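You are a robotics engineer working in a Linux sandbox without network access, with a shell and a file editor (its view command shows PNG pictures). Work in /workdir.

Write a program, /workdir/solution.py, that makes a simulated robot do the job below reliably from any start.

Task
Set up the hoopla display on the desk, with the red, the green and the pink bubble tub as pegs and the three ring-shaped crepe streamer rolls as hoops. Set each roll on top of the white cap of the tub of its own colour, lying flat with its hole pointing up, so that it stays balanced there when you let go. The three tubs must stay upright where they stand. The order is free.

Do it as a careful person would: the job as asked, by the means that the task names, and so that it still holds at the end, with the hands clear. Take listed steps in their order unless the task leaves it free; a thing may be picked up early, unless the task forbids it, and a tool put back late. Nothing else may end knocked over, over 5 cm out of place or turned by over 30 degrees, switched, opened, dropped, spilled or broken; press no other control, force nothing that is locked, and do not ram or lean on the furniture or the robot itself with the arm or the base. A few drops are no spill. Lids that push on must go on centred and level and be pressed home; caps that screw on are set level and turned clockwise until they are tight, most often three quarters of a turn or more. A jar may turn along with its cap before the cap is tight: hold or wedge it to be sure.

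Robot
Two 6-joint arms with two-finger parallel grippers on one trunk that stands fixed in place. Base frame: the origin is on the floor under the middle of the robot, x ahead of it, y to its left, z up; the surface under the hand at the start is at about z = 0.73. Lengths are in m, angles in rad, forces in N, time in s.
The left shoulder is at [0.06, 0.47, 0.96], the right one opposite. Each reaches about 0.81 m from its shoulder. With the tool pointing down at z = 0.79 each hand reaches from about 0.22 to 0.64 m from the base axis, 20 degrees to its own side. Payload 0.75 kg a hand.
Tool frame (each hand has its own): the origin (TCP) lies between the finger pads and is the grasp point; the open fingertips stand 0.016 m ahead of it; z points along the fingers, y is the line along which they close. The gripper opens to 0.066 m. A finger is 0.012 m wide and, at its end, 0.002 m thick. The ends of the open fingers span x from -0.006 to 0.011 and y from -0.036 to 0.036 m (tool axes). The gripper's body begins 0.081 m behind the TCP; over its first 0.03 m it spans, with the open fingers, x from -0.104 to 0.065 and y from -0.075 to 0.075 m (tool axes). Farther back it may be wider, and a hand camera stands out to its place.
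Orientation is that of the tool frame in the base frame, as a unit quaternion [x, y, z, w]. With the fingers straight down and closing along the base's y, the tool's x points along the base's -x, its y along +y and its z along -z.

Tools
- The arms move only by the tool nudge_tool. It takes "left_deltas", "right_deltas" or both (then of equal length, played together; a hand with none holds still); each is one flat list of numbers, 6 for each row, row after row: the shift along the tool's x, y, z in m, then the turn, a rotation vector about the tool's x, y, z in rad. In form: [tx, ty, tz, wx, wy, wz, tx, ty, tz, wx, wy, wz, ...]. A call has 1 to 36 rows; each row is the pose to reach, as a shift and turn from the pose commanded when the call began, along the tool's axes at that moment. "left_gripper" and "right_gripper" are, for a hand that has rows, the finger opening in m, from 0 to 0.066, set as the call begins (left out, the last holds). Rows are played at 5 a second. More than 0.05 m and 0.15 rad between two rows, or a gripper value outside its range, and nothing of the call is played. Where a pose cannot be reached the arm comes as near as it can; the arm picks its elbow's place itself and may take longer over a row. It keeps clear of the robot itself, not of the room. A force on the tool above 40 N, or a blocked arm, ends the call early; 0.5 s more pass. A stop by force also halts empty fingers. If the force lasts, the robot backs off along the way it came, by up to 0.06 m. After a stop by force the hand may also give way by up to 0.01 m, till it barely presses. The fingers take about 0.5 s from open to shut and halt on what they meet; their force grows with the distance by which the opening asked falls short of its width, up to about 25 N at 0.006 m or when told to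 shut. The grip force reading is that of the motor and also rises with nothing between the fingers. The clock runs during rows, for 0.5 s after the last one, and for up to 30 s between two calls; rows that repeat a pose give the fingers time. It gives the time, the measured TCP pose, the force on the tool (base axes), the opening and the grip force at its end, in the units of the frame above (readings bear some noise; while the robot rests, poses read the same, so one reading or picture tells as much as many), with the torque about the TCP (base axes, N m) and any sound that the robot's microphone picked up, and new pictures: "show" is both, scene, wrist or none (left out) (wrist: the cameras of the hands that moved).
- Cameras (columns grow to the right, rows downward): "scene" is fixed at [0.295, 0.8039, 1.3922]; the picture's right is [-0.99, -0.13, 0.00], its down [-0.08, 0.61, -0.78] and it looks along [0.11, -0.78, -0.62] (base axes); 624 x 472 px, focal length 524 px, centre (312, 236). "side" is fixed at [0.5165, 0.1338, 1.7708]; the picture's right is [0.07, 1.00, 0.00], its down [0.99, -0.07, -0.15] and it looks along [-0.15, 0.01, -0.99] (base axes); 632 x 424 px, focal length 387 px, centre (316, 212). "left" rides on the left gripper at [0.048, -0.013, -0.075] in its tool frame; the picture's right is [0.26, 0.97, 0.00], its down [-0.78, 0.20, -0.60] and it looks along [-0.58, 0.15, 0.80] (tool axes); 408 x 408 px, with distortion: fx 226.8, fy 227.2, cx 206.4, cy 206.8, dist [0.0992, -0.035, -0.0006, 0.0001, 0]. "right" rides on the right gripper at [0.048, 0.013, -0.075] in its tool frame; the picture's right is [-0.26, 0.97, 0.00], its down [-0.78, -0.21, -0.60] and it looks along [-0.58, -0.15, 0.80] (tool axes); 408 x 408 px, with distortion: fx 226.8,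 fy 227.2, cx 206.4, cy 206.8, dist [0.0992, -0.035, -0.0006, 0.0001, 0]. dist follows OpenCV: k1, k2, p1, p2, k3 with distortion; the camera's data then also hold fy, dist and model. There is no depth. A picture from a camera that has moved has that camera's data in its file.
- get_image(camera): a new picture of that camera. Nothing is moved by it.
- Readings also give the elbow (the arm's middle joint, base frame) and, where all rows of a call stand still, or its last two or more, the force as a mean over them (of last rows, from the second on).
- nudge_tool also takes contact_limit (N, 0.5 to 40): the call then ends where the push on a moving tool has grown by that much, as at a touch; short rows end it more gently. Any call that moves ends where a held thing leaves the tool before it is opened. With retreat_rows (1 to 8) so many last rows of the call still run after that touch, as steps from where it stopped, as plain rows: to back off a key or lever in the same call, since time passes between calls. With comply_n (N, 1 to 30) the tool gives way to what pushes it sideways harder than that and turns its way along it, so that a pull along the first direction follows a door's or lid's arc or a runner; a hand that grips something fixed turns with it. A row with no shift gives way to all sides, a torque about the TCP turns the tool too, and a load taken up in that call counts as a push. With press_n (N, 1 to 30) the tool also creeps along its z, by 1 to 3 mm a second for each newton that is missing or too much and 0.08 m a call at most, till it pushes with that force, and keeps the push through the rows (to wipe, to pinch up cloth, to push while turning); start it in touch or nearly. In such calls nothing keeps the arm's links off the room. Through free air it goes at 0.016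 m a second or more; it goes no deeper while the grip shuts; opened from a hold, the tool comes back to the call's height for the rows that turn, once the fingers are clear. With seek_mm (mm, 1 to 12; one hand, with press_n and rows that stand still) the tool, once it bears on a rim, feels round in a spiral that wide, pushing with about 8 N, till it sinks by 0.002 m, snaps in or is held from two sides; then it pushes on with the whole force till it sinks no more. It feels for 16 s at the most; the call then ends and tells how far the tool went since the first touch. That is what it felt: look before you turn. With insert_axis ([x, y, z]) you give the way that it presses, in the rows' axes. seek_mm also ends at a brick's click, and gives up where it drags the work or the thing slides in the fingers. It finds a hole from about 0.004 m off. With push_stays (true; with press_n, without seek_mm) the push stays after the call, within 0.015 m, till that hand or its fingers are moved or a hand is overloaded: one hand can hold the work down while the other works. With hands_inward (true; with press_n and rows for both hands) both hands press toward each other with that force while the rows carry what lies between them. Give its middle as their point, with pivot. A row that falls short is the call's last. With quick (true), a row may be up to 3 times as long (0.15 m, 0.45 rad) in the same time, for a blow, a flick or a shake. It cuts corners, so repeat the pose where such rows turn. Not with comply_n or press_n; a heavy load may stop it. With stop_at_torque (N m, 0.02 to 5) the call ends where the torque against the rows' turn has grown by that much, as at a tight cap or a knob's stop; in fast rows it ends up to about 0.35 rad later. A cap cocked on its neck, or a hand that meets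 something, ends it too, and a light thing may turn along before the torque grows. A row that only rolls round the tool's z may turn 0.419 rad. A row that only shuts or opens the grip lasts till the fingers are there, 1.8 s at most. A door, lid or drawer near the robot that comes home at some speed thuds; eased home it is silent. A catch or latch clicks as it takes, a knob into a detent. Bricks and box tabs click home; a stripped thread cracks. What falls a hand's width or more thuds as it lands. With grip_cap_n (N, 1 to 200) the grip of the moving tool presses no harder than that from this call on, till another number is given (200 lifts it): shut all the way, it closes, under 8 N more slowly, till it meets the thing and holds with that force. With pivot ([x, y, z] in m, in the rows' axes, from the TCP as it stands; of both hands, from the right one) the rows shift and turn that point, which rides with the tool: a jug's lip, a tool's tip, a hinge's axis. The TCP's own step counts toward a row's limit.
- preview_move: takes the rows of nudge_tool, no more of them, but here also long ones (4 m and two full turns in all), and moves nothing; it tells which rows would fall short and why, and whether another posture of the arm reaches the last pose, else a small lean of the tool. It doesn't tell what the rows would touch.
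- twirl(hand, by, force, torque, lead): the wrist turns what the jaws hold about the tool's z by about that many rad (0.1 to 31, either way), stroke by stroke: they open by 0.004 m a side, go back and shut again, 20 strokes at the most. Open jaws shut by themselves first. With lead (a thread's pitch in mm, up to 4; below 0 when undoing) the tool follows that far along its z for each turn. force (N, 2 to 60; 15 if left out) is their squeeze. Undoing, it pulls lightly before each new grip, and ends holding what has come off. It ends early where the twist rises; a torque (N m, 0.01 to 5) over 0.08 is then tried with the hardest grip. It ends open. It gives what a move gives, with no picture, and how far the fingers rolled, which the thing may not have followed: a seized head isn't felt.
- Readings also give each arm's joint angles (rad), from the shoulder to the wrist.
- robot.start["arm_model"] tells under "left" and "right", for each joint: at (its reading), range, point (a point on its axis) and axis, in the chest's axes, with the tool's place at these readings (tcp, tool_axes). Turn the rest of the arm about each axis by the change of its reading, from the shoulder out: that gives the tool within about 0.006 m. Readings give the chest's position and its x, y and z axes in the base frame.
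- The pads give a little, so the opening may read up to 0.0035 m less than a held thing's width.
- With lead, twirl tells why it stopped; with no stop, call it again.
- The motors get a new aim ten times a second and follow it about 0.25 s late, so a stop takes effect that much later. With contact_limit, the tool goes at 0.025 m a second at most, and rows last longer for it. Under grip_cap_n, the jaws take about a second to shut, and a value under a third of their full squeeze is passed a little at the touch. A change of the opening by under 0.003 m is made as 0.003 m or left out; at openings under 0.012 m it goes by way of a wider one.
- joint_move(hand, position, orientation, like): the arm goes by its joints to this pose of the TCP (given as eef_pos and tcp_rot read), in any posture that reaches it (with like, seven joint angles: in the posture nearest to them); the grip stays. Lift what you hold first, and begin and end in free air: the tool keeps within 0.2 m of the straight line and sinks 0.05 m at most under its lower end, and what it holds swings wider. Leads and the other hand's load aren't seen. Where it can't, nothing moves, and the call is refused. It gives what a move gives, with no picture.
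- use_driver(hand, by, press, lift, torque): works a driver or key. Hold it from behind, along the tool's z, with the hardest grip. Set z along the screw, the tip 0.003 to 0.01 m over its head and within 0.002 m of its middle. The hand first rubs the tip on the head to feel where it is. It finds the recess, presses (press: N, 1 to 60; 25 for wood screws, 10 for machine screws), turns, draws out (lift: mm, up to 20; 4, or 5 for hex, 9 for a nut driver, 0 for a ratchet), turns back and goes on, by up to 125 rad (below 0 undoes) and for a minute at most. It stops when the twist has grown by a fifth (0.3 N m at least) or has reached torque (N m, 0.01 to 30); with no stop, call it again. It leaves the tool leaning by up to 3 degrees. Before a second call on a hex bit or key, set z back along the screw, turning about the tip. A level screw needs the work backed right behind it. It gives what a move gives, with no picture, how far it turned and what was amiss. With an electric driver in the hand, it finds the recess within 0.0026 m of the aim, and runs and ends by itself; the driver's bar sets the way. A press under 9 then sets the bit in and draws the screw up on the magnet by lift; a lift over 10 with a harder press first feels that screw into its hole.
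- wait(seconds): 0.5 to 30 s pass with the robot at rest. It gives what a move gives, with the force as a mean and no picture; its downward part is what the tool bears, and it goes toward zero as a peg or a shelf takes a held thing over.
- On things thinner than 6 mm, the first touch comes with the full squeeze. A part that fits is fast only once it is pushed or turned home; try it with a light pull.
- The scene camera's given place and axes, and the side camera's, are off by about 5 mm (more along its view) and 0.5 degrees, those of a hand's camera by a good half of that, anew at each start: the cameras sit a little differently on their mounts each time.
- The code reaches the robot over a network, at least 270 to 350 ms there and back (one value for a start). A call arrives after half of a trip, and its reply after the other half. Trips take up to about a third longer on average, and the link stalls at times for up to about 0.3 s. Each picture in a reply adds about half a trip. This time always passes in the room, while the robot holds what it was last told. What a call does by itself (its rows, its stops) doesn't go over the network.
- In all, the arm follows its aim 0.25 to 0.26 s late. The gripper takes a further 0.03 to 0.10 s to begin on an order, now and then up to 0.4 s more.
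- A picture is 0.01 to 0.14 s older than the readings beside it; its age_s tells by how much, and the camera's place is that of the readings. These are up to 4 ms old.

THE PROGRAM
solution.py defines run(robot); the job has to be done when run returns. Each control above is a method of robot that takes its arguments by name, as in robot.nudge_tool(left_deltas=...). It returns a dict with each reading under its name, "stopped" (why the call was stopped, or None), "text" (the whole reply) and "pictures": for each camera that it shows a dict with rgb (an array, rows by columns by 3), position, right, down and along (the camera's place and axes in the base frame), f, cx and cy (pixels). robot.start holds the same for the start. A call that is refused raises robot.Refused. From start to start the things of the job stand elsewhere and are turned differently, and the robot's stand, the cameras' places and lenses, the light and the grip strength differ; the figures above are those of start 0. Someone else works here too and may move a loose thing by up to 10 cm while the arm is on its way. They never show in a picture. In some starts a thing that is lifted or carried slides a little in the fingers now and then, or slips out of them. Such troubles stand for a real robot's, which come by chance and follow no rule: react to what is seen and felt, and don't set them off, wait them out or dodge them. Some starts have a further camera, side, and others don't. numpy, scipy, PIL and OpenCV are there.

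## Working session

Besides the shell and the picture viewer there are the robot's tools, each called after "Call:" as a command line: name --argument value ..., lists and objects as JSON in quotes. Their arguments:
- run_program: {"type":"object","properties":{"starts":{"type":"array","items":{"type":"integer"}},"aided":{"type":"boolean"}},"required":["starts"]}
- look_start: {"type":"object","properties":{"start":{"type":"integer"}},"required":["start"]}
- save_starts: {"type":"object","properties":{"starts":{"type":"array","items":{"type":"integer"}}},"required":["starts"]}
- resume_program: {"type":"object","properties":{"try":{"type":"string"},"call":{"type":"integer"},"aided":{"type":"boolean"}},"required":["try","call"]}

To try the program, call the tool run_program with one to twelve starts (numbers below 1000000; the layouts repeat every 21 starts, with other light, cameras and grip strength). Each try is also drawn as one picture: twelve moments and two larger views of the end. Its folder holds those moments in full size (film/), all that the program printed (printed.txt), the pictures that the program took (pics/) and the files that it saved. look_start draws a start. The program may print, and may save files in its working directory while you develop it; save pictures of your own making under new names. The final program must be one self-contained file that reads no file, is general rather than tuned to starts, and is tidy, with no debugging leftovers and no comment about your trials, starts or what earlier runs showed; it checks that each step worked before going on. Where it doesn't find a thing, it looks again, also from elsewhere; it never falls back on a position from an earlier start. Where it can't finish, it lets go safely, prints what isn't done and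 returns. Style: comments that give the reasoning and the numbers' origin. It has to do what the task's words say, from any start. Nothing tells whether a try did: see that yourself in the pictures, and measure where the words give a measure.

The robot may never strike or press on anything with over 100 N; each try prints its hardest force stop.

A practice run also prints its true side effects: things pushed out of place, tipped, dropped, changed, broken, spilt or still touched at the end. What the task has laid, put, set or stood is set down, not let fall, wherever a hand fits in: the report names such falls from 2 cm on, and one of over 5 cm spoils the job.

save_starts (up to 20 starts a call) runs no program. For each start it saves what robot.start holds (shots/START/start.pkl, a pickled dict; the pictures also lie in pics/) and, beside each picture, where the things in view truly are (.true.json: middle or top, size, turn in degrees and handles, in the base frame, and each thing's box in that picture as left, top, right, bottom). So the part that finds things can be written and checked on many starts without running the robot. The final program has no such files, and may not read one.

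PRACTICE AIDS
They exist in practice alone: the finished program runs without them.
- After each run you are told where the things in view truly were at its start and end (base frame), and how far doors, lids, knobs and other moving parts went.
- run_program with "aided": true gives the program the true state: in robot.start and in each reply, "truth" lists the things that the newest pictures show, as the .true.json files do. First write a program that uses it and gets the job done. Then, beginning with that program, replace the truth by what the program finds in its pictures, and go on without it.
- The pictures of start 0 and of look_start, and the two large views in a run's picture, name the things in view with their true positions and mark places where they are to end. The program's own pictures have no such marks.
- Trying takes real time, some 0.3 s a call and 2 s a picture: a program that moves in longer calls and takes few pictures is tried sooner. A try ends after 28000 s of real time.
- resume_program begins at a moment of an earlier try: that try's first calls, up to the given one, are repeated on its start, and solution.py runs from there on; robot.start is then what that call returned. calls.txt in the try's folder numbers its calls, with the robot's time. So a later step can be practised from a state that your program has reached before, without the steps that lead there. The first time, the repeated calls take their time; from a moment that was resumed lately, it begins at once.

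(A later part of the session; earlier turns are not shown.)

```bash
cd /workdir && cat src/a_vision.py src/b_world.py
```

```text
"""Hoopla display: set each streamer roll, hole up, on the cap of the tub of its colour.

The arms are soft and their readings are off by millimetres and degrees, while a roll leaves
the open fingers only about 2 mm a side. So every move is aimed by sight: the outlines of the
rolls and tubs are fitted in all pictures, and one filter keeps their places together with the
errors of the cameras and the hands. A planner picks the order, the hand and its posture.
"""
import functools
import itertools

import cv2
import numpy as np

# Sizes in m, measured from the outlines of the things in the hand cameras' pictures.
DESK_Z = 0.73
ROLL_R, ROLL_H = 0.0318, 0.044
SQUASH = 0.91  # what is left of a gripped roll's width between the fingers
TUB_R, TUB_H = 0.0173, 0.105
CAP_R, COLLAR_H = 0.0161, 0.0922  # the tub's colour ends at the collar, under the white cap
COLOURS = ("red", "green", "pink")
HANDS = ("left", "right")
UP = np.array([0.0, 0.0, 1.0])


class Setback(Exception):
    """A step did not work out; the job is planned anew from what is seen then."""


def turn(rotvec):
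    return cv2.Rodrigues(np.asarray(rotvec, float))[0]


def rotvec(matrix):
    return cv2.Rodrigues(matrix)[0].ravel()


def norm(v):
    return float(np.linalg.norm(v))


def unit(v):
    return v / np.linalg.norm(v, axis=-1, keepdims=True)


def ring(radius, angles, z):
    return np.stack(np.broadcast_arrays(radius * np.cos(angles), radius * np.sin(angles), z), -1)


# ---------------------------------------------------------------- seeing

class Thing:
    """A roll or a tub: a round body with its foot (the middle of its underside) and its axes.
    A gripped roll is squashed along its y."""

    def __init__(self, key, foot, axes=np.eye(3), squash=1.0):
        self.key, (self.colour, self.kind) = key, key
        self.foot, self.axes, self.scale = np.array(foot, float), axes, np.array([1, squash, 1])
        self.radius, self.height = (ROLL_R, ROLL_H) if self.kind == "roll" else (TUB_R, TUB_H)
        self.middle = self.foot + axes[:, 2] * self.height / 2

    def local(self, points):
        return (points - self.foot) @ self.axes / self.scale

    def world(self, points):
        return self.foot + (points * self.scale) @ self.axes.T

    def rims(self, margin=0.0):
        """Points round the lower and the upper rim."""
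        angles, heights = np.linspace(0, 2 * np.pi, 20, False), np.array([[-margin], [self.height + margin]])
        return self.world(ring(self.radius + margin, angles, heights).reshape(-1, 3))

    def distance(self, points):
        """How far the points are from the body; below 0 inside it."""
        local = self.local(points)
        out = np.hypot(local[..., 0], local[..., 1]) - self.radius
        over = np.abs(local[..., 2] - self.height / 2) - self.height / 2
        return np.where((out > 0) & (over > 0), np.hypot(out, over), np.maximum(out, over))

    def covers(self, eye, points, margin):
        """Which sight lines from the eye through the points pass through this body, and
        which of them do so before they reach their point."""
        start, way = self.local(eye), self.local(points) - self.local(eye)
        a = (way[:, :2] ** 2).sum(1) + 1e-12
        b = way[:, :2] @ start[:2] / a
        root = b * b - (start[:2] @ start[:2] - (self.radius + margin) ** 2) / a
        half = np.sqrt(np.maximum(root, 0))
        faces = (np.array([[-margin], [self.height + margin]]) - start[2]) / (way[:, 2] + 1e-12)
        enter = np.maximum(-b - half, faces.min(0))
        hit = (root > 0) & (enter < np.minimum(-b + half, faces.max(0))) & (enter > 0)
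        return hit, hit & (enter < 1)


class View:
    """One picture with its camera and its colour classes."""

    def __init__(self, picture):
        axes = turn(rotvec(np.column_stack([picture[k] for k in ("right", "down", "along")])))
        self.given = self.position, self.axes = np.array(picture["position"], float), axes
        self.focal = np.array([picture["f"], picture.get("fy", picture["f"])])
        self.centre = np.array([picture["cx"], picture["cy"]]) - 0.5  # pixel middles are whole numbers here
        self.dist = np.array(picture.get("dist", np.zeros(5)), float)
        self.rgb = np.asarray(picture["rgb"], np.float32)[:, :, :3] / 255
        # The limits are wide enough for the cameras' casts and for shadow. The desk's hue is
        # 25 to 45 degrees. Red is the more saturated of red and pink, and the two classes overlap.
        smooth = cv2.GaussianBlur(self.rgb, (0, 0), 0.7)
        hue, sat, val = np.moveaxis(cv2.cvtColor(smooth, cv2.COLOR_RGB2HSV), 2, 0)
        hue = (hue + 90) % 360 - 90
        vivid = (sat > 0.2) & (sat * val > 0.075)
        warm = vivid & (hue > -45) & (hue < 20)
        masks = {"green": vivid & (hue > 66) & (hue < 155),
                 "red": warm & (sat > 0.54) & (hue > -6),
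                 "pink": warm & (hue < 16) & ((sat < 0.6) | (hue < -4)) & (val > 0.27),
                 "white": (sat < 0.27) & (val > 0.55)}
        # The robot is black: what lies behind it is unknown rather than absent.
        masks["hidden"] = (val < 0.4) & ~(masks["green"] | masks["red"] | masks["pink"])
        self.masks = {name: mask.astype(np.float32) for name, mask in masks.items()}

    def project(self, points):
        """Pixels of base-frame points; NaN behind the camera or far outside its field."""
        local = (points - self.position) @ self.axes
        depth = np.where(local[..., 2] > 0.01, local[..., 2], np.nan)
        x, y = local[..., 0] / depth, local[..., 1] / depth
        r2 = np.where(x * x + y * y < 2.2, x * x + y * y, np.nan)
        k1, k2, p1, p2, k3 = self.dist
        radial = 1 + r2 * (k1 + r2 * (k2 + r2 * k3))
        return np.stack([x * radial + 2 * p1 * x * y + p2 * (r2 + 2 * x * x),
                         y * radial + 2 * p2 * x * y + p1 * (r2 + 2 * y * y)], -1) * self.focal + self.centre

    def silhouettes(self, things, margin):
        covered = np.zeros(self.rgb.shape[:2], np.uint8)
        for thing in things:
            pixels = self.project(thing.rims(margin))
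            pixels = pixels[np.isfinite(pixels[:, 0])].round().astype(np.int32)
            if len(pixels) > 2:
                cv2.fillConvexPoly(covered, cv2.convexHull(pixels), 1)
        return covered > 0

    def masks_without(self, things, sought=None):
        """The colour classes with these things blanked out, so that none is taken for another,
        except where the thing sought is expected in front of them."""
        blank = self.silhouettes(things, 0.002)
        if sought:
            nearer = [t for t in things if norm(t.middle - self.position) < norm(sought.middle - self.position)]
            blank = blank & ~self.silhouettes([sought], 0) | self.silhouettes(nearer, 0.002)
        return {name: np.where(blank, np.float32(name == "hidden"), mask) for name, mask in self.masks.items()}


def sample(image, pixels):
    """The image's values at these rows of pixels; NaN outside it."""
    pixels = np.nan_to_num(pixels, nan=-9.0).astype(np.float32)
    return cv2.remap(image, pixels, None, cv2.INTER_LINEAR,
                     borderMode=cv2.BORDER_CONSTANT, borderValue=(np.nan,) * 3)


def outline(eye, radius, low, high, count, slide=0.0):
    """Points on the silhouette of an upright cylinder, as its top arc, its two flanks and
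    its bottom arc. eye is (..., 3) in the cylinder's frame. slide moves the points along the
    silhouette, anticlockwise as the eye sees it."""
    bearing = np.arctan2(eye[..., 1:2], eye[..., 0:1])
    half = np.arccos(np.minimum(radius / (np.hypot(eye[..., 0:1], eye[..., 1:2]) + 1e-9), 1))
    t = (np.arange(count) + 0.5 + slide) / count
    near, far = bearing + half * (2 * t - 1), bearing + half + (2 * np.pi - 2 * half) * t
    top = ring(radius, np.where(eye[..., 2:] > high, far, 2 * bearing - near), high)
    bottom = ring(radius, np.where(eye[..., 2:] > low, near, 2 * bearing - far), low)
    flanks = np.concatenate([ring(radius, bearing + half + 0 * t, low + (high - low) * t),
                             ring(radius, bearing - half + 0 * t, high + (low - high) * t)], -2)
    return top, flanks, bottom


def match(view, masks, thing, feet):
    """How well the picture shows the thing standing at each of these feet: near 1 if its
    inside has the right colours and its surroundings have not, 0 if hidden, below 0 if absent."""
    eye = (view.position - feet) @ thing.axes

    def read(layer, points):
        return sample(masks[layer], view.project(feet[:, None] + np.concatenate(points, 1) @ thing.axes.T))

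    def vote(good, points):
        return np.nan_to_num(np.minimum(2 * good + read("hidden", points), 2) - 1).mean(1)

    # The probes keep about 4 mm from the outline, the step of the search.
    if thing.kind == "roll":
        inside = (outline(eye, ROLL_R - 0.005, 0.003, ROLL_H - 0.003, 8)
                  + outline(eye, ROLL_R / 2, 0.010, ROLL_H - 0.012, 4))
        around = outline(eye, ROLL_R + 0.004, -0.004, ROLL_H + 0.004, 8)
        score = vote(read(thing.colour, inside), inside)
    else:
        # The tub's near side, below and above its pale label, and the top of its cap.
        angles = np.arctan2(eye[:, 1:2], eye[:, 0:1]) + [-0.75, -0.25, 0.25, 0.75]
        inside = [ring(TUB_R, angles, z) for z in (0.007, 0.014, 0.021, 0.067, 0.075, 0.083)]
        around = outline(eye, TUB_R + 0.005, -0.004, COLLAR_H, 8)[1:]
        cap = outline(eye, CAP_R * 0.6, COLLAR_H + 0.005, TUB_H - 0.002, 4)
        score = 0.75 * vote(read(thing.colour, inside), inside) + 0.25 * vote(read("white", cap), cap)
    return score - np.nan_to_num(read(thing.colour, around)).mean(1)


def search(view, masks, thing, span, handicap=lambda feet: 0):
    """The thing shifted, by up to span in x and y, to where the picture shows it best, and its
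    match. Places that are unlikely may be given a handicap."""
    best, score = thing.foot, -1.0
    for step, reach in ((0.006, span), (0.0015, (0.006, 0.006))):
        x, y = np.meshgrid(*(np.arange(-s, s + step / 2, step) for s in reach))
        feet = best + np.column_stack([x.ravel(), y.ravel(), np.zeros(x.size)])
        probes = feet[:, None] + thing.axes[:, 2] * thing.height * np.array([[0.1], [0.4], [0.7]])
        feet = feet[(sample(masks[thing.colour], view.project(probes).transpose(1, 0, 2)) > 0).any(0)]
        if len(feet):
            scores = match(view, masks, thing, feet)
            winner = (scores - handicap(feet)).argmax()
            best, score = feet[winner], float(scores[winner])
    return Thing(thing.key, best, thing.axes), score


def contour(thing, eye, slide=0.0):
    """The edges of the thing's coloured part that the eye sees, in the thing's frame."""
    eye = thing.local(eye)
    if thing.kind == "roll":
        return np.concatenate(outline(eye, ROLL_R, 0, ROLL_H, 24, slide))
    _, flanks, bottom = outline(eye, TUB_R, 0, COLLAR_H - 0.006, 30, slide)
    collar = outline(eye, CAP_R, COLLAR_H, TUB_H, 20, -slide)[2]
    return np.concatenate([flanks, bottom, collar])


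def edges(view, thing, others, reach):
    """Looks up to reach pixels across the thing's predicted outline for the place where its
    colour ends. Returns points of the outline (thing's frame), the pixels found, and normals."""
    points = contour(thing, view.position)
    pixels = view.project(thing.world(points))
    along = view.project(thing.world(contour(thing, view.position, 0.1))) - pixels
    normals = np.column_stack([-along[:, 1], along[:, 0]])
    normals /= np.linalg.norm(normals, axis=1, keepdims=True) + 1e-12
    # Along each normal, in half pixels: the sharpest fall of the colour class, the nearer the better.
    offsets = np.arange(-reach - 4, reach + 4.1, 0.5)
    lines = pixels[:, None] + offsets[:, None] * normals[:, None]
    inner = np.lib.stride_tricks.sliding_window_view(sample(view.masks[thing.colour], lines), 5, axis=1).mean(2)
    fall = np.nan_to_num(inner[:, 2:-10] - inner[:, 10:-2], nan=-1)
    index = (fall - 0.15 * np.abs(offsets[8:-8]) / reach).argmax(1)
    # The edge lies where the colours on its two sides are half blended.
    rows = np.arange(len(points))
    window = rows[:, None], index[:, None] + np.arange(17)
    rgb, hidden = sample(view.rgb, lines)[window], sample(view.masks["hidden"], lines)[window]
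    inside, outside = rgb[:, 2:5].mean(1), rgb[:, 12:15].mean(1)
    contrast = ((outside - inside) ** 2).sum(1)
    blend = ((rgb[:, 4:13] - inside[:, None]) * (outside - inside)[:, None]).sum(2) / (contrast[:, None] + 1e-9)
    found = offsets[index + 8] + 0.5 * (4.5 - np.clip(blend, 0, 1).sum(1))
    good = (fall[rows, index] > 0.7) & (contrast > 0.01) & (hidden[:, 12:].mean(1) < 0.5) & np.isfinite(found)
    for other in others:
        hit, in_front = other.covers(view.position, thing.world(points), 0.003)
        alike = (other.colour == "green") == (thing.colour == "green")
        good &= ~(hit if alike else in_front)
    return points[good], (pixels + found[:, None] * normals)[good], normals[good]


class World:
    """An extended Kalman filter over the poses of the six things and the errors of the four
    cameras. A hand camera's error is that of its hand, which stays about the same in the tool
    frame from one posture to the next. A held roll's pose is kept in the tool frame too."""

    KEYS = tuple(itertools.product(COLOURS, ("roll", "tub")))
    NAMES = ("scene", "side") + HANDS + KEYS
    SLOTS = {name: np.arange(6 * i, 6 * i + 6) for i, name in enumerate(NAMES)}
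    REST = np.zeros(6 * len(NAMES))
    SURE = 0.55  # a match that look-alikes on the desk do not reach

    def __init__(self, arms):
        self.arms, self.poses, self.holder = arms, {}, {}
        self.handled = set()  # the rolls that have been picked up, and so may be on a cap
        self.cov = np.eye(len(self.REST))
        self.views = {}  # each camera's newest picture
        self.seen = {}  # how many points of each thing's outline the newest picture confirmed
        # The data sheet's errors, in m and rad.
        for name in ("scene", "side"):
            self.reset(name, np.zeros(3), np.eye(3), [0.008] * 3 + [0.01] * 3)
        for name in HANDS:
            self.reset(name, np.zeros(3), np.eye(3), [0.007] * 3 + [0.05] * 3)

    def reset(self, name, position, axes, spread):
        slot = self.SLOTS[name]
        self.poses[name] = position, axes
        self.cov[slot] = self.cov[:, slot] = 0
        self.loosen(name, spread)

    def loosen(self, name, spread):
        self.cov[self.SLOTS[name], self.SLOTS[name]] += np.square(spread)

    def drift(self, hand, travel):
        """A hand's error changes with the posture. And the arm's first joint, which no weight
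        holds to one side, has a degree or so of play that its reading does not show."""
        arm, slot = self.arms[hand], self.SLOTS[hand]
        self.loosen(hand, [0.0008 + 0.012 * travel] * 3 + [0.004 + 0.06 * travel] * 3)
        play = 0.01 * np.r_[np.cross(UP, arm.position - arm.shoulder) @ arm.axes, UP @ arm.axes]
        self.cov[np.ix_(slot, slot)] += np.outer(play, play)

    def stand(self, thing, spread):
        """The thing rests on something level, its place known to about spread."""
        self.holder.pop(thing.key, None)
        self.reset(thing.key, thing.foot, thing.axes, [spread, spread, 0.0005, 0.005, 0.005, 0.005])

    def hold(self, key, hand):
        """The roll rides with the hand from now on; the fingers have centred it between them."""
        roll, (position, axes) = self.thing(key), self.tool(hand)
        up, across = unit(UP @ axes * [1, 0, 1]), np.array([0.0, 1.0, 0.0])
        self.holder[key] = hand
        self.handled.add(key)
        self.reset(key, (roll.foot - position) @ axes * [1, 0, 1],
                   np.column_stack([np.cross(across, up), across, up]), [0.004] * 3 + [0.04] * 3)

    def forget(self, key):
        self.holder.pop(key, None)
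        self.poses.pop(key, None)

    def pose(self, name, x=REST):
        (position, axes), change = self.poses[name], x[self.SLOTS[name]]
        return position + change[:3], turn(change[3:]) @ axes

    def tool(self, hand, x=REST):
        """Where the hand truly is."""
        arm, (shift, twist) = self.arms[hand], self.pose(hand, x)
        return arm.position + arm.axes @ shift, arm.axes @ twist

    def thing(self, key, x=REST):
        foot, axes = self.pose(key, x)
        if key not in self.holder:
            return Thing(key, foot, axes)
        position, tool = self.tool(self.holder[key], x)
        return Thing(key, position + tool @ foot, tool @ axes, SQUASH)

    def things(self, but=None, x=REST):
        return [self.thing(key, x) for key in self.KEYS if key in self.poses and key != but]

    def cap(self, colour):
        return self.thing((colour, "tub")).foot + UP * TUB_H

    def seat(self, colour):
        """Where on its cap a roll goes: on the middle, or up to 3 mm off it, away from a tub so
        near that the two rolls would be under 12 mm apart."""
        cap = self.cap(colour)
        aways = [cap - self.cap(other) for other in COLOURS if other != colour and (other, "tub") in self.poses]
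        return cap + sum(unit(away) * np.clip(ROLL_R + 0.006 - norm(away) / 2, 0, 0.003) for away in aways)

    def aim(self, name, x=REST):
        """The camera's newest view, with the camera put where it truly is."""
        view = self.views[name]
        if name in HANDS:
            (position, axes), arm = self.tool(name, x), self.arms[name]
            twist = axes @ arm.axes.T
            view.position = position + twist @ (view.given[0] - arm.position)
        else:
            shift, twist = self.pose(name, x)
            view.position = view.given[0] + shift
        view.axes = twist @ view.given[1]
        return view

    def linearise(self, name, key, marks, x):
        """By how many pixels points of a thing miss their marks, how that depends on the state,
        and the noise: 0.7 px of the picture and 0.6 mm of the thing's shape."""
        points, pixels, normals = marks

        def misses(state):
            seen_at = self.aim(name, state).project(self.thing(key, state).world(points))
            return np.nan_to_num(((seen_at - pixels) * normals).sum(1))

        now, slopes = misses(x), np.zeros((len(points), len(x)))
        for part in {name, key, self.holder.get(key, key)}:
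            for i in self.SLOTS[part]:
                slopes[:, i] = (misses(x + 1e-6 * (np.arange(len(x)) == i)) - now) / 1e-6
        view = self.aim(name, x)
        return now, slopes, np.hypot(0.7, 0.0006 * view.focal[0] / norm(self.thing(key, x).middle - view.position))

    def solve(self, name, marks, x, scale):
        """Two robust Gauss-Newton steps. Neighbouring points of an outline share their errors,
        so each counts a quarter."""
        prior = np.linalg.inv(self.cov)
        for _ in range(2):
            info, pull = prior.copy(), prior @ x
            for key in marks:
                miss, slopes, noise = self.linearise(name, key, marks[key], x)
                weighted = slopes.T * 0.25 / (noise ** 2 + (miss / scale) ** 2)
                info, pull = info + weighted @ slopes, pull + weighted @ miss
            x = x - np.linalg.solve(info, pull)
        return x, info

    def sight(self, name, key):
        """Searches the picture for a standing thing, on the desk as far round as someone may have
        moved it. Returns its middle as marks, or None. A thing that shows much better where the
        filter cannot explain it (beyond 4 sigma) has been moved, and starts afresh there."""
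        view, thing = self.aim(name), self.thing(key)
        expected, span = view.project(thing.middle), 0.12 if thing.foot[2] < DESK_Z + TUB_H / 2 else 0.02
        if not np.isfinite(expected).all():
            return None

        def marks(pixel):
            return np.tile([0, 0, thing.height / 2], (2, 1)), np.tile(pixel, (2, 1)), np.eye(2)

        _, slopes, noise = self.linearise(name, key, marks(expected), self.REST)
        weights = np.linalg.inv(slopes @ self.cov @ slopes.T + (3 * noise) ** 2 * np.eye(2))

        def surprise(feet):
            shifts = view.project(feet + thing.middle - thing.foot) - expected
            return np.fmin((shifts @ weights * shifts).sum(-1) / 16, 1)

        masks = view.masks_without(self.things(but=key), thing)
        found, score = search(view, masks, thing, (span, span), lambda feet: 0.4 * surprise(feet))
        pixel = view.project(found.middle)
        if score < self.SURE or not np.isfinite(pixel).all():
            return None
        if surprise(found.foot) == 1:
            self.stand(found, 0.015)
        return marks(pixel)

    def update(self, name, picture):
        """Takes in a picture: first the things' rough places in it, then their outlines."""
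        self.views[name] = View(picture)
        eye = self.aim(name).position
        # Far things are too small in a hand camera, and the side camera sees tubs end on.
        keys = [thing.key for thing in self.things()
                if not (name in HANDS and norm(thing.middle - eye) > 0.45 or name == "side" and thing.kind == "tub")]
        for key in keys:
            self.loosen(key, [0.002] * 3 + [0.03] * 3 if key in self.holder else [0.0005] * 2 + [0] * 4)
        marks = {key: self.sight(name, key) for key in keys if key not in self.holder}
        x, _ = self.solve(name, {key: m for key, m in marks.items() if m}, self.REST, 20)
        for reach in (24, 12, 6, 3, 3) if name in HANDS else (5, 3, 2):
            marks = {key: edges(self.aim(name, x), self.thing(key, x), self.things(key, x), reach) for key in keys}
            marks = {key: m for key, m in marks.items() if len(m[0]) >= 6}  # fewer are strays
            x, info = self.solve(name, marks, x, max(1, reach / 4))
        fits = {key: self.linearise(name, key, m, x) for key, m in marks.items()}
        self.seen = {key: int((np.abs(miss) < 1.5 * noise).sum()) for key, (miss, _, noise) in fits.items()}
        self.poses = {part: self.pose(part, x) for part in self.poses}
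        self.cov = np.linalg.inv(info)

    def discover(self, name, picture, least):
        """Searches the whole desk for the things whose place is not known, best match first.
        Returns how many it finds."""
        self.views[name] = View(picture)
        view = self.aim(name)
        for count in itertools.count():
            keys = [key for key in self.missing() if not (name == "side" and key[1] == "tub")]
            masks = view.masks_without(self.things())
            finds = [search(view, masks, Thing(key, [0.5, 0, DESK_Z]), (0.3, 0.6)) for key in keys]
            for key in keys:
                if key in self.handled and (key[0], "tub") in self.poses:
                    roll = Thing(key, self.cap(key[0]))
                    finds.append(search(view, view.masks_without(self.things(), roll), roll, (0.006, 0.006)))
            found, score = max(finds, key=lambda find: find[1], default=(None, -1))
            if score < least:
                return count
            self.stand(found, 0.03)

    def missing(self):
        return [key for key in self.KEYS if key not in self.poses]

    def evidence(self, name, key):
        """How well the camera's newest picture shows a standing thing at its place: 1 if enough of
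        its outline was found (of a tub, a band beyond a held roll will do), else its match."""
        if self.seen.get(key, 0) >= (20 if key[1] == "roll" else 8):
            return 1.0
        view, thing = self.aim(name), self.thing(key)
        return float(match(view, view.masks_without(self.things(but=key), thing), thing, thing.foot[None])[0])

    def drop_absent(self, name):
        """Forgets the things whose places the camera's newest picture shows bare."""
        for thing in self.things():
            if thing.key not in self.holder and not (name == "side" and thing.kind == "tub"):
                if self.evidence(name, thing.key) < -0.3:
                    self.forget(thing.key)

    def free_spots(self):
        """Places between the arms where the scene picture shows nothing but desk, or things of the
        job, for 6 cm around. The desk is the smooth, bright stretch that surrounds those things."""
        view, things, angles = self.aim("scene"), self.things(), np.linspace(0, 2 * np.pi, 60)
        smooth = cv2.GaussianBlur(view.rgb, (0, 0), 0.7)
        slope = np.hypot(cv2.Sobel(smooth, -1, 1, 0), cv2.Sobel(smooth, -1, 0, 1)).max(2) / 8
        patches = cv2.connectedComponents(np.uint8((slope < 0.03) & (smooth.max(2) > 0.5)), connectivity=4)[1]
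        around = view.project(np.array([ring(0.05, angles, DESK_Z) + thing.foot * [1, 1, 0] for thing in things]))
        votes = np.bincount(np.nan_to_num(sample(np.float32(patches), around)).astype(int).ravel(), minlength=2)
        desk = np.float32((patches == 1 + votes[1:].argmax()) | view.silhouettes(things, 0.012))
        spots = np.array([[x, y, DESK_Z] for x in np.linspace(0.3, 0.54, 9) for y in np.linspace(-0.15, 0.15, 11)])
        discs = spots[:, None] + ring(np.linspace(0, 0.06, 8)[:, None], angles, 0).reshape(-1, 3)
        return spots[np.nan_to_num(sample(desk, view.project(discs))).mean(1) > 0.98]
```

```bash
cd /workdir && cat src/c_arm.py src/d_plan.py dev/build.sh dev/tail.py dev/ex.py dev/stats.py
```

```text
# ---------------------------------------------------------------- moving

def about(axis, angle):
    """Rotation matrices about one coordinate axis, for an array of angles."""
    matrix = np.zeros(np.shape(angle) + (3, 3))
    i, j = (axis + 1) % 3, (axis + 2) % 3
    matrix[..., axis, axis] = 1
    matrix[..., i, i] = matrix[..., j, j] = np.cos(angle)
    matrix[..., j, i], matrix[..., i, j] = np.sin(angle), -np.sin(angle)
    return matrix


def heading(axes):
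    """The level direction in which a tool with these axes reaches out."""
    return unit(np.cross(axes[..., 1], UP))


class Arm:
    """One arm. A posture is six angles: the arm's bearing, the upper arm's dip, the elbow's
    bend, the forearm's twist, the wrist's bend and the tool's roll."""

    TOOL = np.array([[0, 0, 1], [0, 1, 0], [-1, 0, 0]])  # the tool's axes on a straight, level arm

    def __init__(self, start, name):
        self.name = name
        model = start["arm_model"][name]
        points = np.array(model["point"])
        self.shoulder = points[1] + start["chest position"]
        self.upper, self.fore = norm(points[3] - points[1]), norm(points[5] - points[3])
        self.hand = norm(model["tcp"] - points[5])
        self.read(start)
        outward = (self.position - self.axes[:, 2] * self.hand - self.shoulder) @ self.axes
        self.command = self.posture(self.position, np.zeros(3), UP @ self.axes, outward, 0.0)
        self.rising = np.full(6, 0.5)  # 1 for a joint that last moved up its scale, 0 down

    def read(self, reply):
        quaternion = np.array(reply[self.name + "_tcp_rot"])
        sine = norm(quaternion[:3])
        self.axes = turn(quaternion[:3] / (sine + 1e-12) * 2 * np.arctan2(sine, quaternion[3]))
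        self.position = np.array(reply[self.name + "_eef_pos"])
        self.opening = reply[self.name + "_opening"]

    def links(self, q):
        """The elbow, the wrist, the TCP and the tool's axes in these postures."""
        upper = about(2, q[..., 0]) @ about(1, q[..., 1])
        fore = upper @ about(1, q[..., 2])
        axes = fore @ about(0, q[..., 3]) @ about(1, q[..., 4]) @ about(0, q[..., 5]) @ self.TOOL
        elbow = self.shoulder + upper[..., 0] * self.upper
        wrist = elbow + fore[..., 0] * self.fore
        return elbow, wrist, wrist + axes[..., 2] * self.hand, axes

    def pose(self, q):
        return self.links(q)[2:]

    def posture(self, place, point, up, ahead, swing):
        """The postures that bring a point of the tool frame to a place, with two directions of
        that frame pointing up and ahead; ahead is the arm's own bearing plus swing. The arguments
        may be arrays. Where a place is out of reach, the elbow comes out straight."""
        left = unit(np.cross(up, ahead))
        level = np.stack(np.broadcast_arrays(np.cross(left, up), left, up), -2)
        bearing = np.arctan2(*np.moveaxis(place - self.shoulder, -1, 0)[1::-1])
        for _ in range(12):  # the wrist's place and the arm's bearing depend a little on each other
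            axes = about(2, bearing + swing) @ level
            x, y, z = np.moveaxis(place - axes @ (point + [0, 0, self.hand]) - self.shoulder, -1, 0)
            bearing, last = (bearing + 2 * np.arctan2(y, x)) / 3, bearing
        cosine = (x * x + y * y + z * z - self.upper ** 2 - self.fore ** 2) / (2 * self.upper * self.fore)
        bend = np.arccos(np.clip(cosine, -1, 1))
        dip = -np.arctan2(z, np.hypot(x, y)) - np.arctan2(self.fore * np.sin(bend), self.upper + self.fore * np.cos(bend))
        wrist = about(1, -dip - bend) @ about(2, -last) @ axes @ self.TOOL.T
        twist = np.arctan(-wrist[..., 1, 0] / (wrist[..., 2, 0] + 1e-9))
        wrist = about(0, -twist) @ wrist
        return np.stack(np.broadcast_arrays(last, dip, bend, twist, np.arctan2(-wrist[..., 2, 0], wrist[..., 0, 0]),
                                            np.arctan2(-wrist[..., 1, 2], wrist[..., 1, 1])), -1)

    def nearest(self, q):
        """The posture near q that has the pose last read. The least squares are damped, so that
        a straight wrist does not twist round for the sake of a few milliradians."""
        def miss(posture):
            position, axes = self.pose(posture)
            return np.r_[self.position - position, 0.2 * rotvec(self.axes @ axes.T)]

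        for _ in range(4):
            now = miss(q)
            slopes = np.column_stack([(now - miss(q + 1e-4 * e)) / 1e-4 for e in np.eye(6)])
            q = q + np.linalg.solve(slopes.T @ slopes + 1e-3 * np.eye(6), slopes.T @ now)
        return q

    def halt(self, commands):
        """After a stop among these commands, the pose read is the one commanded."""
        self.command = self.nearest(min(commands, key=lambda q: norm(self.pose(q)[0] - self.position)))
        self.rising = np.array([0.5, 0.9, 0.5, 0.5, 0.5, 0.5])  # a shoulder trails least on its way down

    def slack(self, q):
        """How far each joint's command must reverse before friction lets the joint follow, in rad.
        The shoulder's grows with the arm's weight on it. These are four fifths of what the
        joints show: falling short is put right by the next move, overshooting would hunt."""
        reach = norm((self.links(q)[1] - self.shoulder)[:2])
        return 0.8 * np.array([0.0065, 0.09 * reach, 0.017, 0.006, 0.009, 0.006])

    def path(self, goals, pace):
        """Commands, one a row, that take the arm through these postures at about pace m a row.
        Each leg first takes up the slack of the joints that reverse, then eases in and out."""
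        q = self.nearest(self.command)
        lead = self.command - q - (self.rising - 1) * self.slack(q)
        commands = []
        for goal in goals:
            self.rising = np.where(np.abs(goal - q) > 0.002, goal > q, self.rising)
            start, end = (p + lead + (self.rising - 1) * self.slack(p) for p in (q, goal))
            # The fastest eighth of the leg sets its pace; 1 rad counts as 0.4 m, much as in a row's limits.
            positions, axes = self.pose(np.linspace(q, goal, 9))
            length = 8 * max(max(norm(positions[i + 1] - positions[i]), 0.4 * norm(rotvec(axes[i].T @ axes[i + 1])))
                             for i in range(8))
            t = np.linspace(0, 1, int(length / pace) + 3)[:, None]
            commands += list(start + (end - start) * t * t * (3 - 2 * t))
            q = goal
        return commands + commands[-1:]  # a last row at rest, so that the picture shows the pose read

    def rows(self, commands):
        """The commands as nudge_tool's rows, which count from the pose last commanded."""
        origin, frame = self.pose(self.command)
        return [float(value) for position, axes in map(self.pose, commands)
                for value in np.r_[(position - origin) @ frame, rotvec(frame.T @ axes)]]


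# ---------------------------------------------------------------- planning

def box(low, high):
    """Points through a box, close enough together that no tub fits between them."""
    ticks = [np.linspace(a, b, int((b - a) / 0.025) + 2) for a, b in zip(low, high)]
    return np.array(list(itertools.product(*ticks)))


# The open hand in the tool frame, from the data sheet and from the fixed cameras' pictures.
FINGERS = np.concatenate([np.linspace([x, side * 0.036, 0.016], [root, side * 0.06, -0.04], 6)
                          for x, root in ((-0.006, -0.022), (0.011, 0.025)) for side in (-1, 1)])
HAND_BODY = np.concatenate([box((-0.022, -0.06, -0.081), (0.025, 0.06, -0.04)),  # the fingers' roots
                            box((-0.035, -0.075, -0.125), (0.035, 0.075, -0.081)),  # their rail
                            box((0.03, -0.03, -0.10), (0.065, 0.03, -0.065)),  # the camera
                            box((-0.104, -0.03, -0.15), (-0.035, 0.03, -0.081)),  # the motor
                            box((-0.035, -0.035, -0.23), (0.035, 0.035, -0.125))])  # the wrist
PLATE_X, PLATE_Z = 0.19, 0.833  # front edge and top of the plate that the arms stand on

GRIP_H = 0.029  # the TCP over a held roll's foot: the fingertips end 12 mm above its underside
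LEANS = np.radians([6, 15, 21, 27, 33, 39, 45])  # forward, from fingers straight down
SWINGS = np.radians([0, -20, 20, -40, 40, -65, 65, -90, 90, -130, 130])
# Ways in, as stations (back, up) from the goal in m. They start above the loaded tubs and go only
# ahead and down, so that the joints seldom reverse. The fingers slide round a roll from behind,
# where they have room to spare, rather than come down past its rim.
DESK_WAY = ((0.07, 0.18), (0.055, 0.09), (0.04, 0.05), (0.03, 0.022), (0.0, 0.0))
# A roll creeps about 2 mm ahead as the cap takes its weight, so it is aimed that much short.
CAP_WAY = ((0.05, 0.08), (0.02, 0.04), (0.006, 0.014), (0.002, 0.001))
CRUISE_Z = 0.945  # at this height of the TCP a held roll clears a loaded tub by over 3 cm
# Costs: 1 is a slight drawback, such as passing 2 cm from a thing.
RELAY = 8.0  # setting a roll down on the way, to take it again
HOPELESS = 100.0  # such as passing 3 mm from a thing


def excess(amount, scale):
    return (np.maximum(amount, 0) / scale) ** 2


class Approach:
    """How a hand comes to a roll's place: the direction of its tool frame that is to point up, the
    point of that frame that goes GRIP_H over the place, and how far the hand is swung round from
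    the arm's own bearing. lean and swing may be arrays, to weigh many approaches at once."""

    def __init__(self, world, hand, lean, swing):
        self.world, self.hand, self.lean, self.swing = world, hand, lean, swing
        self.up, self.point = np.stack([-np.sin(lean), 0 * lean, -np.cos(lean)], -1), np.zeros(3)

    @classmethod
    def holding(cls, world, key, swing):
        """The approach that keeps the held roll upright, however it now sits in the fingers."""
        foot, axes = world.pose(key)
        approach = cls(world, world.holder[key], np.arccos(-axes[2, 2]), swing)
        approach.up, approach.point = axes[:, 2], foot + axes[:, 2] * GRIP_H
        return approach

    def postures(self, foot, way):
        """The postures at the stations of a way to this place, with the hand's error allowed for."""
        arm, (shift, error) = self.world.arms[self.hand], self.world.pose(self.hand)
        up = self.up @ error.T
        # A well-leant hand may have its wrist straight, and then cannot swing at all. So it is
        # kept exactly in the arm's plane, and only the tool's roll levels the fingers.
        planar = (self.swing == 0) & (self.lean > np.radians(18))
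        ahead = np.where(np.expand_dims(planar, -1), UP, np.cross(error[:, 1], up))
        grip = shift + error @ self.point, up, ahead, self.swing
        forward = heading(arm.pose(arm.posture(foot + UP * GRIP_H, *grip))[1] @ error)
        return np.stack([arm.posture(foot + UP * (GRIP_H + rise) - forward * back, *grip) for back, rise in way], -2)

    def foot(self):
        """The place that the hand is at now."""
        position, axes = self.world.tool(self.hand)
        return position + axes @ self.point - UP * GRIP_H

    def miss(self, foot, station=(0, 0)):
        """How far the hand is from a station of its way: ahead, to the left and above."""
        offset, ahead = self.foot() - foot, heading(self.world.tool(self.hand)[1])
        return np.array([offset @ ahead + station[0], offset @ np.cross(UP, ahead), offset[2] - station[1]])

    def weigh(self, foot, way, obstacles):
        """What the posture costs, and what passing each of the obstacles costs, by their names."""
        q = self.postures(foot, way)
        q = np.concatenate([q, (q[..., 1:, :] + q[..., :-1, :]) / 2], -2)
        (position, axes), (shift, error) = self.world.arms[self.hand].pose(q), self.world.pose(self.hand)
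        shape = shift + np.concatenate([FINGERS, HAND_BODY]) @ error.T
        points = position[..., None, :] + shape @ np.swapaxes(axes, -1, -2)
        x, z = points[..., len(FINGERS):, 0], points[..., len(FINGERS):, 2]

        def crowding(gaps, wanted=0.03):
            gap = gaps.min((-2, -1))
            return excess(wanted - gap, 0.008) + excess(0.008 - gap, 0.0005)

        # With the elbow bent by under 0.6 rad, friction alone can read as a 40 N push. A forearm
        # that twists far, or much along the way, is near its singular posture.
        bend, twist = q[..., 2], q[..., 3]
        awkward = (excess(0.85 - bend.min(-1), 0.1) + excess(0.55 - bend.min(-1), 0.01) + excess(bend.max(-1) - 2.5, 0.01)
                   + (np.abs(twist).max(-1) / 0.7) ** 4 + excess(np.ptp(twist, axis=-1) - 0.4, 0.02))
        # From 25 to 40 degrees of lean the camera sees a tub best, past the near rim of a held roll.
        view = (self.lean - np.radians(32)) / np.radians(10 if way is CAP_WAY else 30)
        # Beyond the things of the job stands other stock, as high as the tubs.
        unknown = max(thing.foot[0] for thing in self.world.things()) + 0.06
        cost = (awkward + np.abs(self.swing) + view ** 2
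                + crowding(np.maximum(x - PLATE_X, z - PLATE_Z), 0.025) + crowding(z - DESK_Z, 0.035)
                + crowding(np.maximum(unknown - x, z - DESK_Z - TUB_H), 0.02))
        # The fingers always pass close over the cap that they load.
        return cost, {name: crowding(thing.distance(points), 0.015 if norm((thing.foot - foot)[..., :2]) < 0.01 else 0.03)
                      for name, thing in obstacles.items()}

    def cost(self, foot, way, but):
        """The whole cost among the things as they stand now, but for the roll that is handled."""
        cost, passing = self.weigh(foot, way, {thing.key: thing for thing in self.world.things(but)})
        return cost + sum(passing.values())


def plan(world, colours, spots):
    """The first step of the best order: the roll's key, the approach to it, where it goes (its
    tub's key, or a spot if no one grip gets it to the tub well) and the cost. A roll is set down
    with the hand and the lean that took it, and is in the way both on the desk and on its tub."""
    obstacles = {thing.key: thing for thing in world.things()}
    obstacles.update({(colour, "placed"): Thing((colour, "roll"), world.seat(colour)) for colour in colours})

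    @functools.cache
    def table(hand, place):
        if place != "spots":
            way = CAP_WAY if place[1] == "placed" else DESK_WAY
            return Approach(world, hand, LEANS[:, None], SWINGS).weigh(obstacles[place].foot, way, obstacles)
        cost, passing = Approach(world, hand, LEANS[:, None], 0.0).weigh(spots, DESK_WAY, obstacles)
        for name, thing in obstacles.items():  # the roll itself wants 2 cm of room there
            room = np.hypot(*(spots - thing.foot).T[:2]) - ROLL_R - thing.radius
            passing[name] = passing[name] + excess(0.02 - room, 0.001)
        return cost, passing

    def totals(colour, before):
        """The costs by hand, lean, swing at the pick, and target: the tub, then the spots."""
        absent = {(c, "roll" if c in before else "placed") for c in colours} | {(colour, "roll")}

        def costs(place):
            return np.array([cost + sum(passing[name] for name in passing if name not in absent)
                             for cost, passing in (table(hand, place) for hand in HANDS)])

        pick, onward = costs((colour, "roll")), costs((colour, "placed")).min(2, keepdims=True)
        if (pick + onward).min() > RELAY and len(spots):
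            rest = costs("spots")
            onward = np.concatenate([onward, RELAY + rest + (rest + onward).min((0, 1))], 2)
        return pick[..., None] + onward[:, :, None]

    def order_cost(order):  # a roll that is hopeless anyway comes last, and does not sway the rest
        return sum(min(totals(colour, order[:i]).min(), 2 * HOPELESS) * 0.99 ** i for i, colour in enumerate(order))

    colour = min(itertools.permutations(colours), key=order_cost)[0]
    total = totals(colour, ())
    hand, lean, swing, target = np.unravel_index(total.argmin(), total.shape)
    return ((colour, "roll"), Approach(world, HANDS[hand], LEANS[lean], SWINGS[swing]),
            spots[target - 1] if target else (colour, "tub"), total.min())
#!/bin/bash
cd /workdir
if [ "$1" = final ]; then cat src/*.py > solution.py; else cat src/*.py dev/tail.py > solution.py; fi
python -m py_compile solution.py && rm -rf __pycache__ && wc -l solution.py


# ======== development only ========
import pickle as _pickle, traceback as _tb, sys as _sys
np.set_printoptions(precision=1, suppress=True, linewidth=200)
_run = run
_lines = []
_print = print
def _log(t): _lines.append(t)
def print(*a): t = " ".join(map(str, a)); _lines.append(t); _print(t)
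class _Rec:
    def __init__(s, robot):
        s.r, s.start, s.Refused, s.log = robot, robot.start, robot.Refused, [('start', {}, robot.start)]
    def __getattr__(s, name):
        def call(**a):
            r = getattr(s.r, name)(**a); s.log.append((name, a, r)); return r
        return call
def _truth(job):
    out = ''
    for t in job.robot.log[-1][2].get('truth', []):
        kind = 'tub' if 'bubble' in t['name'] else 'roll' if 'crepe' in t['name'] else None
        c = [u for u in job.world.things() if u.kind == kind]
        if not c: continue
        u = min(c, key=lambda u: norm(u.middle - t['centre']))
        if u.key == job._key or u.key == (job._key[0], 'tub') or t['tilt'] > 2:
            out += f" {u.colour[0]}{kind[0]}{np.array(t['centre'])*1000} t{t['tilt']} e{(u.middle - t['centre'])*1000}"
    return out
_play = Job.play
def _p(job, hand, commands, show=None, **o):
    fr = _sys._getframe(1); names = []
    while fr and len(names) < 4:
        if fr.f_code.co_name not in ('move', '_s', '_p'): names.append(fr.f_code.co_name)
        if 'key' in fr.f_locals and isinstance(fr.f_locals['key'], tuple): job._key = fr.f_locals['key']
        fr = fr.f_back
    job._key = getattr(job, '_key', ('', ''))
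    f1 = _sys._getframe(1); goal = f1.f_locals.get('goals'); f2 = _sys._getframe(2)
    try:
        _play(job, hand, commands, show, **o)
    finally:
        arm = job.arms[hand]; r = job.robot.log[-1][2]; line = f"{len(job.robot.log)-1:3d} t={r['time']:5.1f} {hand[0]} {names[0][:8]:8s} n{len(commands):2d} p{arm.position*1000}"
        if goal is not None: line += f" trk{(arm.position - arm.pose(goal[-1])[0]) @ about(2, goal[-1][0])*1000}"
        if f2.f_code.co_name in ('steer', 'touch_down'):
            try: line += f" miss{job.approaches[hand].miss(job.goal(f2.f_locals['target']), f2.f_locals.get('station', (0, 0)))*1000}"
            except KeyError: pass
        line += f" F{norm(r[hand+'_wrist_force']):.0f} op{arm.opening*1000:.1f}"
        if show: line += ' seen ' + ' '.join(f'{k[0][0]}{k[1][0]}{v}' for k, v in job.world.seen.items()) + f" err{job.world.poses[hand][0]*1000}{np.degrees(rotvec(job.world.poses[hand][1]))}"
        k = job.held(hand)
        if k and show: f, A = job.world.poses[k]; line += f" held{(f + A[:, 2]*GRIP_H)*1000} lean{np.degrees(np.arccos(-A[2, 2])):.1f} side{np.degrees(A[1, 2]):.1f}"
        _log(line + _truth(job) + (f" STOP {r['stopped']}" if r['stopped'] else ''))
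Job.play = _p
_choose = plan
def plan(world, colours, spots):
    k, a, t, c = _choose(world, colours, spots); print(f'PLAN {k} {a.hand} lean {np.degrees(a.lean):.0f} swing {np.degrees(a.swing):.0f} to {t if isinstance(t, tuple) else t*1000} cost {c:.1f} spots {len(spots)}'); return k, a, t, c
_stand = World.stand
def _st(w, thing, spread):
    if spread == 0.015: print('MOVED', thing.key, (thing.foot - w.thing(thing.key).foot)*1000)
    _stand(w, thing, spread)
World.stand = _st
_forget = World.forget
def _fg(w, key):
    print('FORGET', key); _forget(w, key)
World.forget = _fg
def run(robot):
    _lines.clear()
    rec = _Rec(robot)
    try:
        _run(rec)
    except Exception:
        print(_tb.format_exc())
    finally:
        if type(robot).__name__ != 'Mock': _pickle.dump(rec.log, open('log.pkl', 'wb')); open('log.txt', 'w').write('\n'.join(_lines) + '\n')
import sys,re
f,a,b=sys.argv[1],int(sys.argv[2]),int(sys.argv[3]);drop=sys.argv[4:] 
on=False
for l in open(f'/workdir/runs/{f}/log.txt'):
    m=re.match(r'\s*(\d+) t=',l)
    if m: on=a<=int(m[1])<=b
    if on:
        if 'err' not in drop: l=re.sub(r' err\[[^]]*\]\[[^]]*\]','',l)
        l=re.sub(r' e\[[^]]*\]','',l) if 'e' not in drop else l
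        l=re.sub(r' held\[[^]]*\]','',l) if 'held' not in drop else l
        print(re.sub(r'\[ ','[',re.sub(r' +',' ',l)).rstrip())
from load import *
import glob,re
R=[]
for f in sorted(sum((glob.glob(f'../runs/{p}_start*/log.pkl') for p in sys.argv[1:]),[])):
    log=pickle.load(open(f,'rb'));arms={h:Arm(log[0][2],h) for h in HANDS};txt={int(l[:3]):l for l in open(f[:-3]+'txt') if re.match(r'\s*\d+ t=',l)}
    for i,(n,a,r) in enumerate(log):
        for h in HANDS:
            if a.get(h+'_gripper',0)>.06 and i+1<len(log) and 'touch_do' in txt.get(i-1,''):
                arms[h].read(r);hd=heading(arms[h].axes);B=np.array([hd,np.cross(UP,hd),UP])
                T=log[i+1][2].get('truth',[]);p=arms[h].position
                ro=min((t for t in T if 'crepe' in t['name']),key=lambda t:norm(t['centre']-p));tu=min((t for t in T if 'bubble' in t['name']),key=lambda t:norm(t['centre']-p))
                if ro['centre'][2]<.8: continue
                off=B@(np.array(ro['centre'])-tu['centre'])*1000
                es=[np.array(e.split(),float) for e in re.findall(r' e\[([^]]*)\]',txt[i-1])]
                j=i-1
                while 'miss' not in txt[j]: j-=1
                m=np.array(re.search(r'miss\[([^]]*)\]',txt[j])[1].split(),float)
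                e=B@(es[0]-es[1]) if len(es)==2 else np.full(3,np.nan)
                lean=float(re.search(r'lean(\S+)',txt[i-1])[1])
                R.append(np.r_[off[:2],e,m,lean,i-j-2])
                if norm(off[:2])>4.5: print(f.split('/')[2],i,R[-1])
R=np.array(R);print(len(R),'off(2) est.err(3) miss(3) lean probes');print(np.nanmean(R,0));print(np.nanstd(R,0));print(np.nanmax(np.abs(R),0))
for lo,hi in((0,24),(24,30),(30,36),(36,42),(42,50)):
    k=(R[:,8]>lo)&(R[:,8]<=hi);print(lo,hi,k.sum(),np.nanmean(R[k],0))
```

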